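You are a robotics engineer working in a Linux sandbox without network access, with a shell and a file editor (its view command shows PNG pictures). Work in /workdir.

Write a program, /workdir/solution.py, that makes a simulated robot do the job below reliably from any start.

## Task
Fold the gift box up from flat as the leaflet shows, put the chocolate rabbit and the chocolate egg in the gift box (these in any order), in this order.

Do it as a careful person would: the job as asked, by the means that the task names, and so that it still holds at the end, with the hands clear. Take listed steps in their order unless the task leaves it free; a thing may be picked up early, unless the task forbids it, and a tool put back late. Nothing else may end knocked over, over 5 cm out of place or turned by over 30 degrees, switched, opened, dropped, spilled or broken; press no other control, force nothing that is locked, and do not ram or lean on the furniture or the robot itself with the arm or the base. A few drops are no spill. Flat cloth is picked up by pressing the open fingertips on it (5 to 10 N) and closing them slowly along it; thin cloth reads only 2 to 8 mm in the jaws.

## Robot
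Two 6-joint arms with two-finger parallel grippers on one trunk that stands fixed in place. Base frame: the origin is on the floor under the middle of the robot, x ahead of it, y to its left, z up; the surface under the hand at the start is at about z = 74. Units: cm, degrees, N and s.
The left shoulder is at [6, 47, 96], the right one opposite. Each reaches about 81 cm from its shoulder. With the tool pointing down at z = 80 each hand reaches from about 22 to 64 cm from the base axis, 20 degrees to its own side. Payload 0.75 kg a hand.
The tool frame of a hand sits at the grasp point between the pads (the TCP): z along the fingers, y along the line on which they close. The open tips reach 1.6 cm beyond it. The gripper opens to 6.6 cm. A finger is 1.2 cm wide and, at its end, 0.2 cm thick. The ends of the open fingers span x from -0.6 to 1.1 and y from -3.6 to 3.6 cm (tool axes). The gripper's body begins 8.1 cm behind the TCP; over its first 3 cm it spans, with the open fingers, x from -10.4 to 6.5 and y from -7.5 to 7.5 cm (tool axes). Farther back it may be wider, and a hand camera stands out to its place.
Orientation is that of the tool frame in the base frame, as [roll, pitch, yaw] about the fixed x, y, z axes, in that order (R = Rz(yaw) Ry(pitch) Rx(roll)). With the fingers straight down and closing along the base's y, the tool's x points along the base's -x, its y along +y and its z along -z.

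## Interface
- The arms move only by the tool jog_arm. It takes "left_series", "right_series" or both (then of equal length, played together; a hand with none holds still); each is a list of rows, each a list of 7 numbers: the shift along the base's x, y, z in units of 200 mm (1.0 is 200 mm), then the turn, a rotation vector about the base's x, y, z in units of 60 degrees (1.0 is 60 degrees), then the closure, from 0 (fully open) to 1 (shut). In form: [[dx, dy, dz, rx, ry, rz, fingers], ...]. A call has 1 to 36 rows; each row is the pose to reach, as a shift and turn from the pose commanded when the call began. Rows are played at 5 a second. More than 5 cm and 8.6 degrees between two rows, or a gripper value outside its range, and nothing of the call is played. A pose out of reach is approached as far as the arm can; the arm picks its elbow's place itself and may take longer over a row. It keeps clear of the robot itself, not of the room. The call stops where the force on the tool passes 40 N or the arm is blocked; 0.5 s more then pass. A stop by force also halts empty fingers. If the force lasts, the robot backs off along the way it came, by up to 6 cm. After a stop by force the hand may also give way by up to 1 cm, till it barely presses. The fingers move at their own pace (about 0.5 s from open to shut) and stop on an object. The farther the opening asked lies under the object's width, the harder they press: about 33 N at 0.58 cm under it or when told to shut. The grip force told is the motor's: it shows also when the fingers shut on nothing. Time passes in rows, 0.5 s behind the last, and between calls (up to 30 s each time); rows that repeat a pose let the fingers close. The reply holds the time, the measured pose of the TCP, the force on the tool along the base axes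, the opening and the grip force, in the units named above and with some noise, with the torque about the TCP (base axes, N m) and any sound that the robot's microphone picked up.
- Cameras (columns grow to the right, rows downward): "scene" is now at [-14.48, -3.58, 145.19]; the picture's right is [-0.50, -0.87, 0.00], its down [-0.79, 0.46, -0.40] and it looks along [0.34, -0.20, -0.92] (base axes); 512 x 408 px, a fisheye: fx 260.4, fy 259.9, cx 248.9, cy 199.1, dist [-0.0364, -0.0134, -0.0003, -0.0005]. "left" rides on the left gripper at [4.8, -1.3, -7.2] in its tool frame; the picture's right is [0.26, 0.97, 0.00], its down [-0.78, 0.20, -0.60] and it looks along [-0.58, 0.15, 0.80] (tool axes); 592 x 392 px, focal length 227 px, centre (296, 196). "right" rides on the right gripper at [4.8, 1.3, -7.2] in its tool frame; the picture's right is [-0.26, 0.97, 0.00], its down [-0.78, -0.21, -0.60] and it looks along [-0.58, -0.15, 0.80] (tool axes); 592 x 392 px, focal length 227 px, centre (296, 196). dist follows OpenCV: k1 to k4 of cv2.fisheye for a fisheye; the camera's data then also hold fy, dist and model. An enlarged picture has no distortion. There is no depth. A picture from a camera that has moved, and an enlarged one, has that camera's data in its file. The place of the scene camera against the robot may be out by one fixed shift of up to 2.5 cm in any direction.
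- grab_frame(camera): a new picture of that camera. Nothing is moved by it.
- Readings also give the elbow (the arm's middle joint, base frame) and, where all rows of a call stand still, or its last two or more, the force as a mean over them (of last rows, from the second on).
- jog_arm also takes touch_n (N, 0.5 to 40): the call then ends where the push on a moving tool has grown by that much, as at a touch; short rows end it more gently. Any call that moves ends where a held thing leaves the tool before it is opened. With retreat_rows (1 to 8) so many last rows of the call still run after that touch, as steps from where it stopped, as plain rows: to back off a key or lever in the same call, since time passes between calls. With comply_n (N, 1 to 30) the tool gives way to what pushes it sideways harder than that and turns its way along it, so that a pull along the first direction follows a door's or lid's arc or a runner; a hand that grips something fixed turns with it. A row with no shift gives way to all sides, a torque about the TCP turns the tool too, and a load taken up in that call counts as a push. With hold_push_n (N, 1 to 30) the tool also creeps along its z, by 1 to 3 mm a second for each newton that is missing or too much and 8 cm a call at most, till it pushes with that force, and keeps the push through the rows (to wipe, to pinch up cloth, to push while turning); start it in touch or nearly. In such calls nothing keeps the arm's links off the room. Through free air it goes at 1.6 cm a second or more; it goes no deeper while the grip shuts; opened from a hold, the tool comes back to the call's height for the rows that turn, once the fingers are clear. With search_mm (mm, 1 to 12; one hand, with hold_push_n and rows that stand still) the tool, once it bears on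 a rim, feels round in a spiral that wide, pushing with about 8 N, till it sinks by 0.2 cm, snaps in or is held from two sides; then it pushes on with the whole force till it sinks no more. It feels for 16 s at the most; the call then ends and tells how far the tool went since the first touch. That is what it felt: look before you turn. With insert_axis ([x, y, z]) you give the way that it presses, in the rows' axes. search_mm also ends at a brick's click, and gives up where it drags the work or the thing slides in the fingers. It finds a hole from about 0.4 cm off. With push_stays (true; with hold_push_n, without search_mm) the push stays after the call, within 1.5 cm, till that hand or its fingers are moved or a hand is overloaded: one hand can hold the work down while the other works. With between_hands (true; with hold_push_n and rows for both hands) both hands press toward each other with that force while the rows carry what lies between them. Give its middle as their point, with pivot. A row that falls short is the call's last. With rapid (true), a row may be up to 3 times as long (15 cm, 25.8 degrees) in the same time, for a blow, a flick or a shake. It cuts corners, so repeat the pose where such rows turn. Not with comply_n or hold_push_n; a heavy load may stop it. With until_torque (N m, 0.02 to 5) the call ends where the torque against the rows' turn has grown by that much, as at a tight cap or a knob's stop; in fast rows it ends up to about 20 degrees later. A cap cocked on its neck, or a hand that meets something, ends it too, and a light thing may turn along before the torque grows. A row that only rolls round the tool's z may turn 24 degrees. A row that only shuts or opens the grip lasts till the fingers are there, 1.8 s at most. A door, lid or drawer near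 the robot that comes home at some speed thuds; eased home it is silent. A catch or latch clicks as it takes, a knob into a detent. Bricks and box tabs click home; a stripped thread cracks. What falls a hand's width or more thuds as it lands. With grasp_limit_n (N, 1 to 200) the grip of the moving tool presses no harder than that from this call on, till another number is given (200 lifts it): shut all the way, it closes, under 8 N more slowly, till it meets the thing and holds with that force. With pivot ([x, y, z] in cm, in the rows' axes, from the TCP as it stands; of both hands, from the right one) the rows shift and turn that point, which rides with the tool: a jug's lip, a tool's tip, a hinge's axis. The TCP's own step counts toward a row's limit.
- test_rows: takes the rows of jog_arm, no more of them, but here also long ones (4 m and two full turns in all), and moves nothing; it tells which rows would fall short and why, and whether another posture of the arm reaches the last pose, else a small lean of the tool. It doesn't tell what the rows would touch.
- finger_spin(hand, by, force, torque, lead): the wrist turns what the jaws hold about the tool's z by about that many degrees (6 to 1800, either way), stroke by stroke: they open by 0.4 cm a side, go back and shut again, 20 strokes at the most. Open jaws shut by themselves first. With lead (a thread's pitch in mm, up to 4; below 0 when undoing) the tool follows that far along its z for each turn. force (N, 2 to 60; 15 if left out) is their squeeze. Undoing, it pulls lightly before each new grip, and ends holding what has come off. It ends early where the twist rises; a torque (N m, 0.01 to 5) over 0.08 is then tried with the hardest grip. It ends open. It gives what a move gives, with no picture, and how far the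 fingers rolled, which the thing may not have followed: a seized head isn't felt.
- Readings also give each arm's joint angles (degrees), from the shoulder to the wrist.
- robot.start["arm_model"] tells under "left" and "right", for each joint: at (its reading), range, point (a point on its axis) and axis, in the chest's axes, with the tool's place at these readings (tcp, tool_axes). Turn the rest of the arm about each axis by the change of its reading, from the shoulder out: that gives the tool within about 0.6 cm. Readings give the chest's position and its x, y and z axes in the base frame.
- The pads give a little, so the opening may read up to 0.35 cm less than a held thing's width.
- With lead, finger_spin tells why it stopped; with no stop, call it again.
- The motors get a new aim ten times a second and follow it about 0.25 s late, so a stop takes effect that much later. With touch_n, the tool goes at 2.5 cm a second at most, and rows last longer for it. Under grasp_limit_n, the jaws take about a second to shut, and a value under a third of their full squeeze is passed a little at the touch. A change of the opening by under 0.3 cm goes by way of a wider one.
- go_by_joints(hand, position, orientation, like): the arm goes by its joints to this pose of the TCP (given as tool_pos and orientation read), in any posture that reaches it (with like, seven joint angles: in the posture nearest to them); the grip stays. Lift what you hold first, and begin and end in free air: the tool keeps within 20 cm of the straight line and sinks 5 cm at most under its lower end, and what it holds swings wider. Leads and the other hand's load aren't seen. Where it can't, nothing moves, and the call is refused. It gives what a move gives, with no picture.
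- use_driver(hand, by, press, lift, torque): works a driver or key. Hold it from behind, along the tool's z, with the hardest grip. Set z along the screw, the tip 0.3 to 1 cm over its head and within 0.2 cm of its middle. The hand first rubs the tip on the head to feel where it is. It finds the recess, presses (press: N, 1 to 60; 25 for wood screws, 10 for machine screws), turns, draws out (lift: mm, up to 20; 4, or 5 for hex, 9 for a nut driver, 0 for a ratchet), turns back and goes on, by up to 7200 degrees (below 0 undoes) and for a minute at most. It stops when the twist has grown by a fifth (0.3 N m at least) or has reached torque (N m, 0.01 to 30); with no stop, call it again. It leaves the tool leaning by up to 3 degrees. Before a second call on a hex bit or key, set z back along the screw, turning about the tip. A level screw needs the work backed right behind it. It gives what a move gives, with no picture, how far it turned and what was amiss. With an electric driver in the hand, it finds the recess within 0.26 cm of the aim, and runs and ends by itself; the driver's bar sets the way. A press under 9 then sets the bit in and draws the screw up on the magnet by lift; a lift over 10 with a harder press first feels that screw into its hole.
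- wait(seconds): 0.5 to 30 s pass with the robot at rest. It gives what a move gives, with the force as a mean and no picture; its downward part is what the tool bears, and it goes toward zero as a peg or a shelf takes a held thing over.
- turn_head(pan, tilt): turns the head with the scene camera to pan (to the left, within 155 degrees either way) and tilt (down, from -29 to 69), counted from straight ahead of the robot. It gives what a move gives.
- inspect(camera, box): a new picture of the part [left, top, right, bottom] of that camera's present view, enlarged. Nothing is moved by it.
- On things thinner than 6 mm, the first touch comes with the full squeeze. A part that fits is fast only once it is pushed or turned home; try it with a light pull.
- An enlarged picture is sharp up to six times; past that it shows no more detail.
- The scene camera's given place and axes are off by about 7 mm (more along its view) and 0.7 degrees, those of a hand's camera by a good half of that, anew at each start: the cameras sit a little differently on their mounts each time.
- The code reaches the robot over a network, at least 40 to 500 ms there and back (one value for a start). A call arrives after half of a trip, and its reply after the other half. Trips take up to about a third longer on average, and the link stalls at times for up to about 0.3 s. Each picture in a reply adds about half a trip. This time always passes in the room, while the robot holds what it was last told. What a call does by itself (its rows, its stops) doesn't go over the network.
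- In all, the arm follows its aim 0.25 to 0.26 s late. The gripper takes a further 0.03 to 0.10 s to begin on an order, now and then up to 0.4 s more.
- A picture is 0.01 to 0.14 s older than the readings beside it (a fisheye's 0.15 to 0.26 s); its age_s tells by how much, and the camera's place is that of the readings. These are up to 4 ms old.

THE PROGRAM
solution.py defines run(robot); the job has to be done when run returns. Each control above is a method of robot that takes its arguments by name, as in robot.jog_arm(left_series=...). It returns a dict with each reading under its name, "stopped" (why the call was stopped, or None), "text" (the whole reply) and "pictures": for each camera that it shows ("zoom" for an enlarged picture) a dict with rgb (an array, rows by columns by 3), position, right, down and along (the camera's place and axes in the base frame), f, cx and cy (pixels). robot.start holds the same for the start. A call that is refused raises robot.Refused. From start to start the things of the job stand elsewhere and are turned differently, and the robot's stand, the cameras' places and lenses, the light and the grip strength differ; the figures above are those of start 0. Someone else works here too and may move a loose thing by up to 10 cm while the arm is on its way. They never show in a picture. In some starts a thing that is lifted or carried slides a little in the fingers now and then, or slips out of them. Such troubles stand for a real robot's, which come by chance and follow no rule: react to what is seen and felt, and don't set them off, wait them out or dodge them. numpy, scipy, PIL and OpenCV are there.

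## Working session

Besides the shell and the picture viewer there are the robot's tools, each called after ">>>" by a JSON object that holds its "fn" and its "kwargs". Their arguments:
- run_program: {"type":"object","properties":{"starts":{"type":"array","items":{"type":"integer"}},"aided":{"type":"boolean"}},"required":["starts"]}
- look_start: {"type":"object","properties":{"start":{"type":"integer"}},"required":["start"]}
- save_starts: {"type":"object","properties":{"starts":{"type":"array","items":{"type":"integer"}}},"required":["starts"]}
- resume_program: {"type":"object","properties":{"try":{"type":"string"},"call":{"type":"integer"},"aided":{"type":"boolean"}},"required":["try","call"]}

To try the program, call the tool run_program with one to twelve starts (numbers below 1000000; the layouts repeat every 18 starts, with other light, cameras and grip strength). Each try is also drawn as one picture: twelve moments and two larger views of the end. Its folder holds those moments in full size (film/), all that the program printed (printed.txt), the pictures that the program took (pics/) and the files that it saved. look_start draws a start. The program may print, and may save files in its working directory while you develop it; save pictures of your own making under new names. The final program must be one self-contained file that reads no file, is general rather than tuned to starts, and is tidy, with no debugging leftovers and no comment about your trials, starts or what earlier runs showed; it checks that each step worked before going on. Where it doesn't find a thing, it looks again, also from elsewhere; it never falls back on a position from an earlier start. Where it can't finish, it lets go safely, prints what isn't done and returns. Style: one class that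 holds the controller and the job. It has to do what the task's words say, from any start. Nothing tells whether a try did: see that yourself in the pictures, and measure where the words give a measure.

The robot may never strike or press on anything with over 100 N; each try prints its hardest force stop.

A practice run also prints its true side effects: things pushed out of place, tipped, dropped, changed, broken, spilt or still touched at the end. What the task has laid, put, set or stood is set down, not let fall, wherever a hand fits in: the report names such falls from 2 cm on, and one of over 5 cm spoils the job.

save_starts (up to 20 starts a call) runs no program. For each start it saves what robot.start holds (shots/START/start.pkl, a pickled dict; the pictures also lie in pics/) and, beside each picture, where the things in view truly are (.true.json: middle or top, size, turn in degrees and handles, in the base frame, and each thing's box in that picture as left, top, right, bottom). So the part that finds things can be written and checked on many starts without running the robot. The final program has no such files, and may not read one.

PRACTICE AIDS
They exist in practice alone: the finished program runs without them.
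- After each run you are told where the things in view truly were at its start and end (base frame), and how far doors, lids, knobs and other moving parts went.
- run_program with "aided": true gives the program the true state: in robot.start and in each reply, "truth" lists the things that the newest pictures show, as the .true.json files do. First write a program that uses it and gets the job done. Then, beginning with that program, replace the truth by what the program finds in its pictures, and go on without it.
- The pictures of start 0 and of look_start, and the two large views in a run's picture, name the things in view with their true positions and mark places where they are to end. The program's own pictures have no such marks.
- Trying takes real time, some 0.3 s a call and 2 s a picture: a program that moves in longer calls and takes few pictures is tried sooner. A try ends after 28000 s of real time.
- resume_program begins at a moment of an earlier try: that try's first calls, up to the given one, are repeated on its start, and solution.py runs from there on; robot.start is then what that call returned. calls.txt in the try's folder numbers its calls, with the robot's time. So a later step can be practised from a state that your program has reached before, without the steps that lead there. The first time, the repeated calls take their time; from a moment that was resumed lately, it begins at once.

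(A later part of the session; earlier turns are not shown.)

```bash
cd /workdir; ls dev; cat dev/p1_head.py
```

```text
brief.py
c1.py
e1.py
e10.py
e11.py
e12.py
e2.py
e3.py
e4.py
e5.py
e6.py
e7.py
e8.py
e9.py
ed.py
id.py
id2.py
lc.sh
lg.sh
lib.py
mk.sh
mont.py
p1_head.py
p2_see.py
p3_motion.py
p4_073.bak
p4_fold.py
rab.py
shots.py
show.sh
sk.py
sk_064.py
tf.py
top.py
vis.py
wrap.py
"""Folds a roll-end gift box from its flat blank and puts a chocolate egg and rabbit into it.

Lengths are in cm, angles in degrees, forces in N. A hand is named by its side k: +1 left, -1 right.
The box frame lies in the middle of the box's floor, z counted from the table. Each hand sees it
in its own coordinates: y points to the end that this hand folds and x to the long wall that it
folds (the left hand takes the back wall), so one description of a move serves both hands.
A hand's attitude is (lean toward x, lean toward y, spin); at spin 0 the jaws close along y.
"""
import re
from types import SimpleNamespace

import cv2
import numpy as np
from scipy import ndimage
from scipy.optimize import least_squares
from scipy.spatial.transform import Rotation

LEFT, RIGHT = 1, -1
SIDES = (LEFT, RIGHT)
NAMES = {LEFT: "left", RIGHT: "right"}
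X, Y, Z = np.eye(3)
DOWN = np.diag([-1.0, 1.0, -1.0])
TABLE = 74.0
DECK = 17.3  # the hands must stay ahead of the robot's own deck
OPEN = 6.6

# The arms: driven joints, their friction band (deg), stiffness (N m / deg) and give under gravity.
JOINTS = [0, 1, 3, 4, 5, 6]
BAND = np.array([0.2, 1.2, 0.46, 0.15, 0.15, 0.15])
STIFFNESS = np.array([3.0, 3.5, 5.2, 1.0, 1.3, 0.7])
SAG = np.array([0.0, 3.24, 0.72, 8.0, 3.7, 0.0])
AT_REST = np.array([0.0, 0.35, 0.0, 0.0, 0.0, 0.0])
TIP = (0.25, 0.0, 1.6)  # the point between the fingertips, in tool axes
CORNERS = np.array([[0.85, -3.33, 1.6], [0.85, 3.33, 1.6]])  # of the open fingertips, nearest to the camera

# The blank.
CARD = 0.3
HALF_WIDTH, HALF_LENGTH, WALL = 6.15, 9.3, 4.85
TOP_HINGE, FLAP_EDGE = 14.15, 19.35
DOTS = np.array([[(1.5 - j) * 2.715 + 0.33 * (-1) ** i, (2.5 - i) * 2.67, CARD]
                 for i in range(6) for j in range(4)])
PINK_DOTS = np.array([(i + j) % 3 == 1 for i in range(6) for j in range(4)])

# The box is folded here, where both hands reach all of it.
WORK_X, WORK_Y = 36.5, 4.0
UPRIGHT, RESTING, HOLDING = (0, 0, 0), (0, 22, 0), (0, 22, 90)


def sin(angle):
    return np.sin(np.radians(angle))


def cos(angle):
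    return np.cos(np.radians(angle))


def turn(vector):
    """The rotation matrix of a rotation vector in degrees."""
    return Rotation.from_rotvec(np.radians(vector)).as_matrix()


def turn_of(matrix):
    return np.degrees(Rotation.from_matrix(matrix).as_rotvec())


def oriented(tilt, spin):
    """A tool that points down, spun about the vertical and then tilted."""
    return turn(tilt) @ turn(Z * spin) @ DOWN


def tilt_and_spin(axes):
    hinge = np.cross(-Z, axes[:, 2])
    size = np.linalg.norm(hinge)
    tilt = hinge / max(size, 1e-9) * np.degrees(np.arctan2(size, -axes[2, 2]))
    return tilt, turn_of(turn(-tilt) @ axes @ DOWN)[2]


# ---------------------------------------------------------------- the arms

def forward(arm, q):
    """The TCP, the tool's axes and the Jacobian (per degree) at the joint angles q."""
    axes, shift, hinges, points = np.eye(3), np.zeros(3), [], []
    for axis, point, angle in zip(arm.axis, arm.point, q - arm.at):
        hinges.append(axes @ axis)
        points.append(axes @ point + shift)
        step = turn(axis * angle)
        shift = axes @ (point - step @ point) + shift
        axes = axes @ step
    tcp = axes @ arm.tcp + shift
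    hinges = np.array(hinges)
    sweep = np.radians(np.cross(hinges, tcp - np.array(points)))
    return tcp, axes @ arm.axes, np.vstack([sweep.T, hinges.T])


def inverse(arm, tcp, axes, q):
    """The joint angles near q for a pose, and whether the arm can take it."""
    q = np.array(q, float)
    for _ in range(40):
        now, now_axes, jacobian = forward(arm, q)
        miss = np.r_[tcp - now, turn_of(axes @ now_axes.T)]
        if np.abs(miss).max() < 1e-3:
            return q, bool(np.all((q > arm.range[:, 0] + 1) & (q < arm.range[:, 1] - 1)))
        step = np.linalg.solve(jacobian.T @ jacobian + 1e-5 * np.eye(6), jacobian.T @ miss)
        q += step * min(1, 20 / np.abs(step).max())
    return q, False


def sag(arm, q):
    """How far each joint gives under the arm's weight."""
    _, axes, jacobian = forward(arm, q)
    lever = np.cross(jacobian[3:].T, 0.014 * axes[:, 0] - 0.155 * axes[:, 2])[:, 2]
    return (0.573 * jacobian[2] + lever) * SAG


def hand_shape(opening):
    """Points on the rail, motor, camera, wrist and fingers of a hand, in tool axes."""
    parts = [(-2.6, 2.6, -7.6, 7.6, -11.5, -7.0), (-10.6, -2.6, -2.3, 2.3, -13.0, -8.0),
             (2.6, 6.5, -2.6, 2.6, -8.8, -5.8), (-2.8, 2.8, -3.0, 3.0, -22.0, -11.0)]
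    half = opening / 2
    for back, front, wide, thick in ((-7.0, -3.0, 1.7, 2.8), (-3.0, -0.7, 1.3, 1.9), (-0.7, 1.6, 0.9, 0.8)):
        parts += [(-wide, wide, half, half + thick, back, front), (-wide, wide, -half - thick, -half, back, front)]
    grids = [np.meshgrid(*[np.linspace(low, high, int((high - low) / 2.5) + 2)
                           for low, high in np.reshape(part, (3, 2))]) for part in parts]
    return np.vstack([np.stack(grid, -1).reshape(-1, 3) for grid in grids])


# ---------------------------------------------------------------- the cameras

def camera_axes(picture):
    return np.array([picture["right"], picture["down"], picture["along"]])


def project(picture, points):
    """The pixels at which a picture shows points of the base frame."""
    x, y, z = np.moveaxis((np.asarray(points, float) - picture["position"]) @ camera_axes(picture).T, -1, 0)
    if picture.get("model") == "fisheye":
        radius = np.hypot(x, y) + 1e-9
        angle = np.arctan2(radius, z)
        scale = angle * np.polyval([*picture["dist"][::-1], 1], angle ** 2) / radius
    else:
        scale = 1 / np.maximum(z, 0.1)
    return np.stack([picture["cx"] + picture["f"] * scale * x,
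                     picture["cy"] + picture.get("fy", picture["f"]) * scale * y], -1) - 0.5


def on_level(picture, pixels, height):
    """Where the rays through pixels of an undistorted picture meet a level above the table."""
    flat = (np.asarray(pixels, float) + 0.5 - [picture["cx"], picture["cy"]]) / picture["f"]
    rays = np.concatenate([flat, np.ones_like(flat[..., :1])], -1) @ camera_axes(picture)
    length = (TABLE + height - picture["position"][2]) / np.minimum(rays[..., 2], -1e-3)
    return picture["position"] + rays * length[..., None]


def sample(picture, layer, points):
    """The values of a layer of a picture at points of the base frame; NaN outside of it."""
    u, v = np.moveaxis(project(picture, points), -1, 0)
    return ndimage.map_coordinates(layer.astype(np.float32), [v, u], order=1, cval=np.nan)


def colours(picture, blur=0.8):
    return cv2.GaussianBlur(picture["rgb"].astype(np.float32), (0, 0), blur).transpose(2, 0, 1) + 1


def card_mask(picture):
    red, green, blue = colours(picture)
    return (blue < 0.66 * green) & (red > 0.9 * green) & (red < 1.75 * green) & (green > 22)


def dot_blobs(picture):
    """The pixels of the round holes in the card's colour, and which of them are pink."""
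    labels, _ = ndimage.label(~card_mask(picture))
    rim = np.r_[labels[0], labels[-1], labels[:, 0], labels[:, -1]]
    pixels, pink = [], []
    for label, (rows, columns) in ndimage.value_indices(labels, ignore_value=0).items():
        if not 12 < len(rows) < 3000 or label in rim:
            continue
        blob = np.c_[columns, rows]
        small, large = np.sqrt(np.linalg.eigvalsh(np.cov(on_level(picture, blob, CARD)[:, :2].T)).clip(0))
        if small > 0.16 and large < min(0.46, 1.8 * small):
            red, green, _ = np.median(picture["rgb"][rows, columns], 0)
            pixels.append(blob.mean(0))
            pink.append(red > 1.38 * green)
    return np.reshape(pixels, (-1, 2)), np.array(pink, bool)


def find_dots(picture):
    """The pixels of the dots on the box's floor and their places in the box frame, or None."""
    pixels, pink = dot_blobs(picture)
    if len(pixels) < 7:
        return None
    seen = on_level(picture, pixels, CARD) @ [1, 1j, 0]
    best, placed = 0, None
    for yaw in np.radians(np.arange(-90, 90, 3)):
        pattern = DOTS @ [1, 1j, 0] * np.exp(1j * yaw)
        middles = (seen[:, None] - pattern)[pink[:, None] == PINK_DOTS]
        apart = np.abs(middles[:, None] - middles)
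        votes = np.clip(1 - (apart / 0.8) ** 2, 0, 1).sum(1)
        if votes.max() > best:
            best, placed = votes.max(), pattern + middles[apart[votes.argmax()] < 0.55].mean()
    misses = np.abs(seen[:, None] - placed)
    good = misses.min(1) < 0.8
    if best < 5.5 or good.sum() < max(7, 0.6 * len(seen)):
        return None
    return pixels[good], DOTS[misses.argmin(1)[good]]


def floor_pose(picture, pixels, dots):
    """The middle and yaw of the box's floor, and how much too large the picture shows it."""
    seen, pattern = on_level(picture, pixels, CARD) @ [1, 1j, 0], dots @ [1, 1j, 0]
    weights = np.ones(len(seen))
    for _ in range(4):
        factor, middle = np.linalg.lstsq(np.c_[pattern, np.ones(len(seen))] * weights[:, None],
                                         seen * weights, rcond=None)[0]
        weights = 1 / np.maximum(np.abs(factor * pattern + middle - seen), 0.05)
    return np.array([middle.real, middle.imag, TABLE]), np.degrees(np.angle(factor)), abs(factor)


def moved_camera(picture, shift, rotation=(0, 0, 0)):
    right, down, along = camera_axes(picture) @ turn(rotation).T
    return dict(picture, position=picture["position"] + shift, right=right, down=down, along=along)


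def mount_error(pictures, tcp, axes):
    """How far a hand's camera is from its given place, in tool axes, by where it shows the open fingertips."""
    picture, light = pictures[0], np.max([colours(each, 0.6).max(0) for each in pictures], 0)
    pixels = []
    for corner in CORNERS:
        near, beyond = project(picture, tcp + [corner, corner + [0.5, -0.12 * corner[1], 0.8]] @ axes.T)
        u, v = near.astype(int) - 35
        window = cv2.resize(light[v:v + 70, u:u + 70], None, fx=4, fy=4).clip(0, 255).astype(np.uint8)
        labels, _ = ndimage.label(cv2.threshold(window, 0, 1, cv2.THRESH_BINARY_INV + cv2.THRESH_OTSU)[1])
        finger = np.argwhere(labels == np.bincount(labels[labels > 0]).argmax())[:, ::-1]
        pixels.append((finger[(finger @ (beyond - near)).argmax()] + 0.5) / 4 - 0.5 + [u, v])
    fit = least_squares(lambda x: (project(moved_camera(picture, axes @ x), tcp + CORNERS @ axes.T) - pixels).ravel(),
                        np.zeros(3))
    return fit.x if np.abs(fit.fun).max() < 2.5 and np.linalg.norm(fit.x) < 2 else None


def find_leaflet(picture):
    """The middle and yaw of the leaflet's foot: a long straight step from blue mat to white board."""
    red, green, blue = colours(picture)
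    blueness, card = np.log(blue / red), card_mask(picture)
    depth, width = np.arange(36, 76, 0.25), np.arange(-50, 50, 0.5)
    best, found = 0, None
    for yaw in np.arange(-30, 31, 1.0):
        grid = np.stack(np.broadcast_arrays(depth[:, None], width, TABLE), -1) @ turn(Z * yaw).T
        tone, light, yellow = (sample(picture, layer, grid) for layer in (blueness, green, card))
        near, far = slice(0, -5), slice(5, None)
        step = np.clip(np.nan_to_num(tone[near] - tone[far]) - 0.1, 0, 0.2) / 0.2
        step *= (light[far] > 0.8 * light[near]) & (yellow[near] < 0.5) & (yellow[far] < 0.5)
        score = ndimage.uniform_filter(step, (4, 84), mode="constant")
        if score.max() > best:
            row, column = np.unravel_index(score.argmax(), score.shape)
            best, found = score.max(), (grid[row + 2, column], yaw)
    return found if best > 0.35 else None
```

```bash
cd /workdir; cat dev/p2_see.py; cat dev/ed.py dev/mk.sh dev/wrap.py dev/tf.py dev/shots.py
```

```text
# ---------------------------------------------------------------- the folds

def panels(folds):
    """The corners of the blank's panels in the box frame, each with the number of its shade, from back to front.

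    The folds are named ("wall", k), ("ear", k, side), ("end", k) and ("flap", k) in the hands' own coordinates.
    """
    def sheet(shade, k, origin, across, along, outline):
        return shade, (origin + np.array(outline) @ [across, along] + Z * CARD / 2) * [k, k, 1]

    def rectangle(shade, k, origin, across, along, length, half):
        return sheet(shade, k, origin, across, along, [(0, -half), (length, -half), (length, half), (0, half)])

    low, high = [rectangle(1, 1, -HALF_WIDTH * X, X, Y, 2 * HALF_WIDTH, HALF_LENGTH)], []
    for k in SIDES:
        end, flap = folds["end", k], folds["end", k] + folds["flap", k]
        up = Y * cos(end) + Z * sin(end)
        low.append(rectangle(1 if end < 25 else 4 + k, k, HALF_LENGTH * Y, up, X, WALL, 6.35))
        (low if flap < 25 else high).append(rectangle(
            1 if flap < 25 else 7 + k, k, HALF_LENGTH * Y + WALL * up, Y * cos(flap) + Z * sin(flap), X, 4.9, 5.95))
    walls = {}
    for k in SIDES:
        angle, shade = folds["wall", k], 3 + k
        up, inward = X * cos(angle) + Z * sin(angle), Z * cos(angle) - X * sin(angle)
        walls[k] = [rectangle(shade, k, HALF_WIDTH * X, up, Y, WALL, 9)]
        for end in SIDES:
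            ear = folds["ear", end, end * k]
            walls[k].append(sheet(shade, k, HALF_WIDTH * X + 9 * end * k * Y, up,
                                  Y * end * k * cos(ear) + inward * sin(ear), EAR))
    return low + walls[LEFT] + high + walls[RIGHT]


def measure_folds(picture, middle, yaw, folds):
    """The fold angles, starting from the given ones, at which the panels explain a scene picture best."""
    card, light = card_mask(picture), np.log(colours(picture)[1])
    card = cv2.morphologyEx(card.astype(np.uint8), cv2.MORPH_CLOSE, np.ones((3, 3))).ravel() > 0
    light, axes = light.ravel()[card], turn(Z * yaw)

    def misfit(trial):
        shades = np.zeros(picture["rgb"].shape[:2], np.uint8)
        for shade, corners in panels(trial):
            pixels = (16 * project(picture, middle + corners @ axes.T)).astype(np.int32)
            cv2.fillConvexPoly(shades, pixels, shade, shift=4)
        shades = shades.ravel()
        inside = shades[card]
        counts, sums, squares = (np.bincount(inside, weights, 9)[1:] for weights in (None, light, light ** 2))
        spread = squares - sums ** 2 / np.maximum(counts, 1)
        return np.count_nonzero((shades > 0) != card) + 3 * spread.sum()

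    for _ in range(2):
        for name in [name for name in folds if name[0] != "flap"]:
            if name[0] == "end":
                trials = [{name: a, ("flap", name[1]): b} for a in (0, 20, 40, 60, 75, 90) for b in range(0, 181, 20)]
            else:
                trials = [{name: a} for a in (range(0, 93, 2) if name[0] == "wall" else range(-15, 121, 15))]
            folds = min(({**folds, **trial} for trial in trials), key=misfit)
    return folds


# ---------------------------------------------------------------- the chocolates

def chocolate_blobs(picture):
    """The patches of a picture that are redder than the mat, by the name of the chocolate of their hue."""
    red, green, blue = np.log(colours(picture, 0.6))
    mat = blue - red > np.percentile(blue - red, 70)
    redder, bluer = (layer - green - np.median((layer - green)[mat]) for layer in (red, blue))
    labels, _ = ndimage.label(ndimage.binary_opening(redder + 0.5 * bluer > 0.14, iterations=2))
    blobs = {name: [] for name in CHOCOLATES}
    for label in np.flatnonzero(np.bincount(labels.ravel())[1:] > 150) + 1:
        blob = ndimage.binary_fill_holes(labels == label)
        blobs["rabbit" if np.median(bluer[blob]) < -0.24 * np.median(redder[blob]) else "egg"].append(blob)
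    return blobs


def placed_balls(thing):
    """The middles and radii of the balls that make up a chocolate where it rests, and the point to grip it by."""
    balls, rests = CHOCOLATES[thing.name]
    roll, grip = rests[thing.rest]
    points = np.vstack([balls[:, :3], grip]) @ turn(Y * roll).T @ turn(Z * (thing.yaw + 90 * bool(roll))).T
    points += np.r_[thing.place - points[-1, :2], TABLE - (points[:-1, 2] - balls[:, 3]).min()]
    return points[:-1], balls[:, 3], points[-1]


def find_chocolate(picture, name):
    """How a chocolate rests: its place, the yaw of the line to grip it along, and how well that fits; or None."""
    def fitted(blob):
        pixels = np.argwhere(blob)[:, ::-1]
        seen = on_level(picture, pixels, 2)[:, :2]
        if not 1 < np.sqrt(np.linalg.det(np.cov(seen.T))) < 9:
            return []
        corner = pixels.min(0) - np.ptp(pixels, axis=0).max() // 2
        window = np.zeros(2 * (np.ptp(pixels, axis=0).max() * 2 + 2,), np.uint8)
        window[tuple((pixels - corner).T[::-1])] = 1

        def drawn(rest, x):
            middles, radii, _ = placed_balls(SimpleNamespace(name=name, rest=rest, place=x[:2], yaw=20 * x[2]))
            sizes = radii * picture["f"] / ((middles - picture["position"]) @ picture["along"]).clip(1)
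            image = np.zeros_like(window)
            for centre, size in zip(16 * (project(picture, middles) - corner), 16 * sizes):
                cv2.circle(image, centre.astype(int).tolist(), int(size), 1, -1, shift=4)
            return image

        def misfit(x, rest):
            image = drawn(rest, x)
            return np.count_nonzero(image ^ window) / np.count_nonzero(image | window)

        starts = []
        for rest in range(len(CHOCOLATES[name][1])):
            for yaw in range(0, 360, 20):
                x = np.r_[seen.mean(0), yaw / 20]
                shown = np.argwhere(drawn(rest, x))[:, ::-1] + corner
                x[:2] += seen.mean(0) - on_level(picture, shown, 2)[:, :2].mean(0) if len(shown) else 0
                starts.append((misfit(x, rest), rest, x))
        fits = [(minimize(misfit, x, (rest,), "Nelder-Mead", options=dict(
            initial_simplex=x + 0.4 * np.eye(4, 3, -1), xatol=0.02, fatol=0.002)), rest)
            for _, rest, x in sorted(starts, key=lambda start: start[0])[:4]]
        return [SimpleNamespace(name=name, rest=rest, place=fit.x[:2], yaw=20 * fit.x[2], misfit=fit.fun)
                for fit, rest in fits if fit.fun < 0.4]

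    found = [thing for blob in chocolate_blobs(picture)[name] for thing in fitted(blob)]
    return min(found, key=lambda thing: thing.misfit, default=None)
def sub(p,*pairs):
    p='/workdir/dev/'+p; t=open(p).read()
    for a,b in zip(pairs[::2],pairs[1::2]):
        assert t.count(a)==1,(a,t.count(a)); t=t.replace(a,b)
    open(p,'w').write(t)
def put(p,name,text):
    """replace a method or function by name (text includes its def line)"""
    import re
    p='/workdir/dev/'+p; t=open(p).read(); m=re.search(r'^( *)def '+name+r'\(',t,re.M); ind=m.group(1)
    e=re.search(r'\n\n+(?= {0,%d}[^ \n])'%len(ind),t[m.start():]); end=m.start()+e.start() if e else len(t.rstrip())
    open(p,'w').write(t[:m.start()]+text.strip('\n')+t[end:])
#!/bin/bash
cd /workdir/dev; cat p[1-9]_*.py wrap.py $1.py > ../solution.py; python3 -c "import ast;ast.parse(open('/workdir/solution.py').read())"


import pickle, glob, traceback, time
np.set_printoptions(precision=1, suppress=True, linewidth=200)
def hand_gap(a,b):
    if np.linalg.norm(a[0]-b[0])>40: return 20.
    def boxes(o):
        w=o/2; B=[(-2.6,2.6,-7.6,7.6,-11.5,-7.0),(-10.6,-2.6,-2.3,2.3,-13,-8),(2.6,6.5,-2.6,2.6,-8.8,-5.8),(-2.8,2.8,-3,3,-22,-11)]
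        for z0,z1,a,t in((-7,-3,1.7,2.8),(-3,-0.7,1.3,1.9),(-0.7,1.6,0.9,1.0)): B+=[(-a,a,w,w+t,z0,z1),(-a,a,-w-t,-w,z0,z1)]
        return np.array(B).reshape(-1,3,2)
    best=99
    for u,v in((a,b),(b,a)):
        Q=((hand_shape(u[2])@u[1].T+u[0]-v[0])@v[1])[:,None,:]; B=boxes(v[2])
        d=np.maximum(B[:,:,0]-Q,Q-B[:,:,1]); best=min(best,(np.linalg.norm(np.maximum(d,0),axis=2)+np.minimum(d.max(2),0)).min())
    return best
class Dev(GiftBoxRobot):
    def __init__(s,robot,resume=None):
        d=dict(log=open('log.txt','w'),n=0,states={},shots=[],last={},tag='',truth={})
        if resume:
            run,n=resume; st=pickle.load(open(glob.glob(f'/workdir/runs/{run}*')[0]+'/states.pkl','rb'))
            s.__dict__.update(pickle.loads(st[max(k for k in st if k<=n)])); s.__dict__.update(d); s.robot=robot; s.n=n; s.reading={**s.reading,**robot.start}
            s.states={k:v for k,v in st.items() if k<=n}
            if s.scene is not None: s.scene['rgb']=np.zeros((408,512,3),np.uint8)
        else: s.__dict__.update(d); GiftBoxRobot.__init__(s,robot)
    def say(s,*a): print(*a,file=s.log); s.log.flush()
    def snap(s):
        d={k:v for k,v in s.__dict__.items() if k not in('log','states','shots','robot','picture')}
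        d['reading']={k:v for k,v in s.reading.items() if k not in('pictures','truth')}; d['picture']=None
        if s.scene is not None: d['scene']={k:v for k,v in s.scene.items() if k!='rgb'}
        s.states[s.n]=pickle.dumps(d)
    def save(s):
        pickle.dump(s.states,open('states.pkl','wb')); pickle.dump(s.shots,open('shots.pkl','wb'))
    def call(s,c,**a):
        s.n+=1; r=GiftBoxRobot.call(s,c,**a)
        for t in r.get('truth',[]): s.truth[t['name']]=t
        if r['stopped']: s.say('   STOP',r['stopped'][:150])
        for l in r['text'].split('\n'):
            if 'short' in l or l.startswith('heard'): s.say('   ',l[:170])
        return r
    def keep(s,p,kind):
        q=dict(p); q['rgb']=cv2.imencode('.png',p['rgb'])[1]
        s.shots.append(dict(n=s.n,tag=s.tag,kind=kind,pic=q,truth=dict(s.truth),middle=s.middle,yaw=s.yaw,poses={k:s.read_pose(k) for k in SIDES})); s.snap(); return p
    def zoom(s,m,r): return s.keep(GiftBoxRobot.zoom(s,m,r),'zoom')
    def hand_picture(s,k): return s.keep(GiftBoxRobot.hand_picture(s,k),NAMES[k])
    def changes(s):
        o=''
        for n,t in sorted(s.truth.items()):
            if 'now' in t and n.startswith('gift'):
                if abs(t['now']-s.last.get(n,0))>1.5: o+=' '+''.join(w[0] for w in n.split()[2:]).upper()+f"={t['now']:.0f}"; s.last[n]=t['now']
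            elif n in('gift box','chocolate rabbit','chocolate egg'):
                v=np.r_[t['centre'],t['yaw']/8,t['tilt']/8]
                if np.abs(v-s.last.get(n,0)).max()>0.25: o+=f" {n.split()[1]}={t['centre']}{t['yaw']:.0f},{t['tilt']}"; s.last[n]=v
        return o
    def play(s,series,**o):
        if len(series)==2 or True:
            n=len(next(iter(series.values()))); P={k:series.get(k,[(*s.hands[k].sent,s.hands[k].opening)]*n) for k in SIDES}
            g=min(hand_gap(P[1][i],P[-1][i]) for i in range(0,n,2))
            if g<-0.1: s.say('   gap %.1f'%g)
        GiftBoxRobot.play(s,series,**o)
    def drive(s,ways,*a,**o):
        try: GiftBoxRobot.drive(s,ways,*a,**o)
        finally:
            t=f'#{s.n}'
            for k in ways: t+=f" {NAMES[k][0]}{s.own(k,s.tip(k))} e{(s.tip(k)-s.aim(k))@s.own_axes(k)} F{np.linalg.norm(s.reading[NAMES[k]+'_wrist_force']):.0f} w{s.width(k):.1f}"
            s.say(t+s.changes()); s.snap()
    def glance(s):
        m=s.middle; GiftBoxRobot.glance(s); t=s.truth.get('gift box'); s.snap()
        s.say(f'#{s.n} glance',*(('none',) if m is s.middle else (s.middle[:2]-m[:2],)),*(('err',s.middle[:2]-t['centre'][:2]) if t else ()))
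    def locate_box(s):
        r=GiftBoxRobot.locate_box(s); t=s.truth.get('gift box'); s.snap()
        s.say(f'#{s.n} look',s.middle[:2],'%.1f scale %.3f'%(s.yaw,r),*(('err',s.middle[:2]-t['centre'][:2],'%.1f'%((s.yaw-t['yaw'])%180-90)) if t else ()),s.changes()); return r
def traced(name):
    f=getattr(GiftBoxRobot,name)
    def g(s,*a,**k):
        s.say(f'== {name}{a} #{s.n}'); s.tag=f'{name}{a}'; s.snap()
        try: return f(s,*a,**k)
        except RuntimeError as e: s.say('ERR',name,e); raise
        finally: s.save()
    setattr(Dev,name,g)
for name in 'survey calibrate drag crease raise_wall fold_ears right_walls curl_flap lift_end brace_walls roll_end latch seat pick put park'.split():
    if hasattr(GiftBoxRobot,name): traced(name)
import sys,time; sys.path.insert(0,'/workdir/dev')
from shots import *
exec(open('/workdir/dev/p1_head.py').read()+open('/workdir/dev/p2_see.py').read())
FLAT={**{('wall',k):0 for k in SIDES},**{('ear',k,s):0 for k in SIDES for s in SIDES},**{(n,k):0 for k in SIDES for n in('end','flap')}}
def true_folds(T):
    m=1 if T['gift box']['yaw']<0 else -1; g=lambda n:T.get('gift box '+n,{}).get('now',np.nan)
    E={m:'left',-m:'right'}; W={m:'back',-m:'front'}; F={}
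    for k in SIDES:
        F['wall',k]=g(W[k]+' wall'); F['end',k]=g(E[k]+' outer wall'); F['flap',k]=g(E[k]+' wall top')+g(E[k]+' inner wall')
        for s in SIDES: F['ear',k,s]=g(f'{E[k]} {W[k*s]} ear')
    return F
if __name__=='__main__':
  for run in sys.argv[1:]:
    ims=[]
    for s in load(run):
        p=s['pic']
        if s['kind']!='zoom' or s['n']<36 or p['f']>1000: continue
        d=find_dots(p)
        if d is None: continue
        mid,yaw,_=floor_pose(p,*d); t=time.process_time(); F=measure_folds(p,mid,yaw,FLAT); T=true_folds(s['truth'])
        print(s['n'],s['tag'][:7],' '.join(f"{n[0][0]}{F[n]}/{T[n]:.0f}" for n in F),'%.1fs'%(time.process_time()-t))
        im=p['rgb'].copy()
        for _,c in panels(F): cv2.polylines(im,[(16*project(p,mid+c@turn(Z*yaw).T)).astype(np.int32)],True,(0,0,255),1,cv2.LINE_AA,4)
        ims.append(im[130:400])
    mont(ims[-9:],3,0.9)
import pickle,glob,cv2,numpy as np,sys
def load(run):
    S=pickle.load(open(glob.glob('/workdir/runs/'+run+'*')[0]+'/shots.pkl','rb'))
    for s in S: s['pic']['rgb']=cv2.imdecode(s['pic']['rgb'],1)
    return S
def mont(ims,cols,sc=1,out='/workdir/m.png'):
    H=max(i.shape[0] for i in ims);W=max(i.shape[1] for i in ims); rows=(len(ims)+cols-1)//cols
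    M=np.zeros((rows*H,cols*W,3),np.uint8)
    for k,i in enumerate(ims): M[k//cols*H:k//cols*H+i.shape[0],k%cols*W:k%cols*W+i.shape[1]]=i[...,::-1]
    cv2.imwrite(out,cv2.resize(M,None,fx=sc,fy=sc,interpolation=cv2.INTER_AREA))
if __name__=='__main__':
    S=load(sys.argv[1]); S=eval('S['+sys.argv[4]+']') if len(sys.argv)>4 else S; ims=[]
    for s in S:
        i=s['pic']['rgb'].copy(); cv2.putText(i,f"{s['n']} {s['tag'][:22]}",(4,22),0,0.7,(0,255,0),2); ims.append(i)
    mont(ims,int(sys.argv[2]),float(sys.argv[3]))
```

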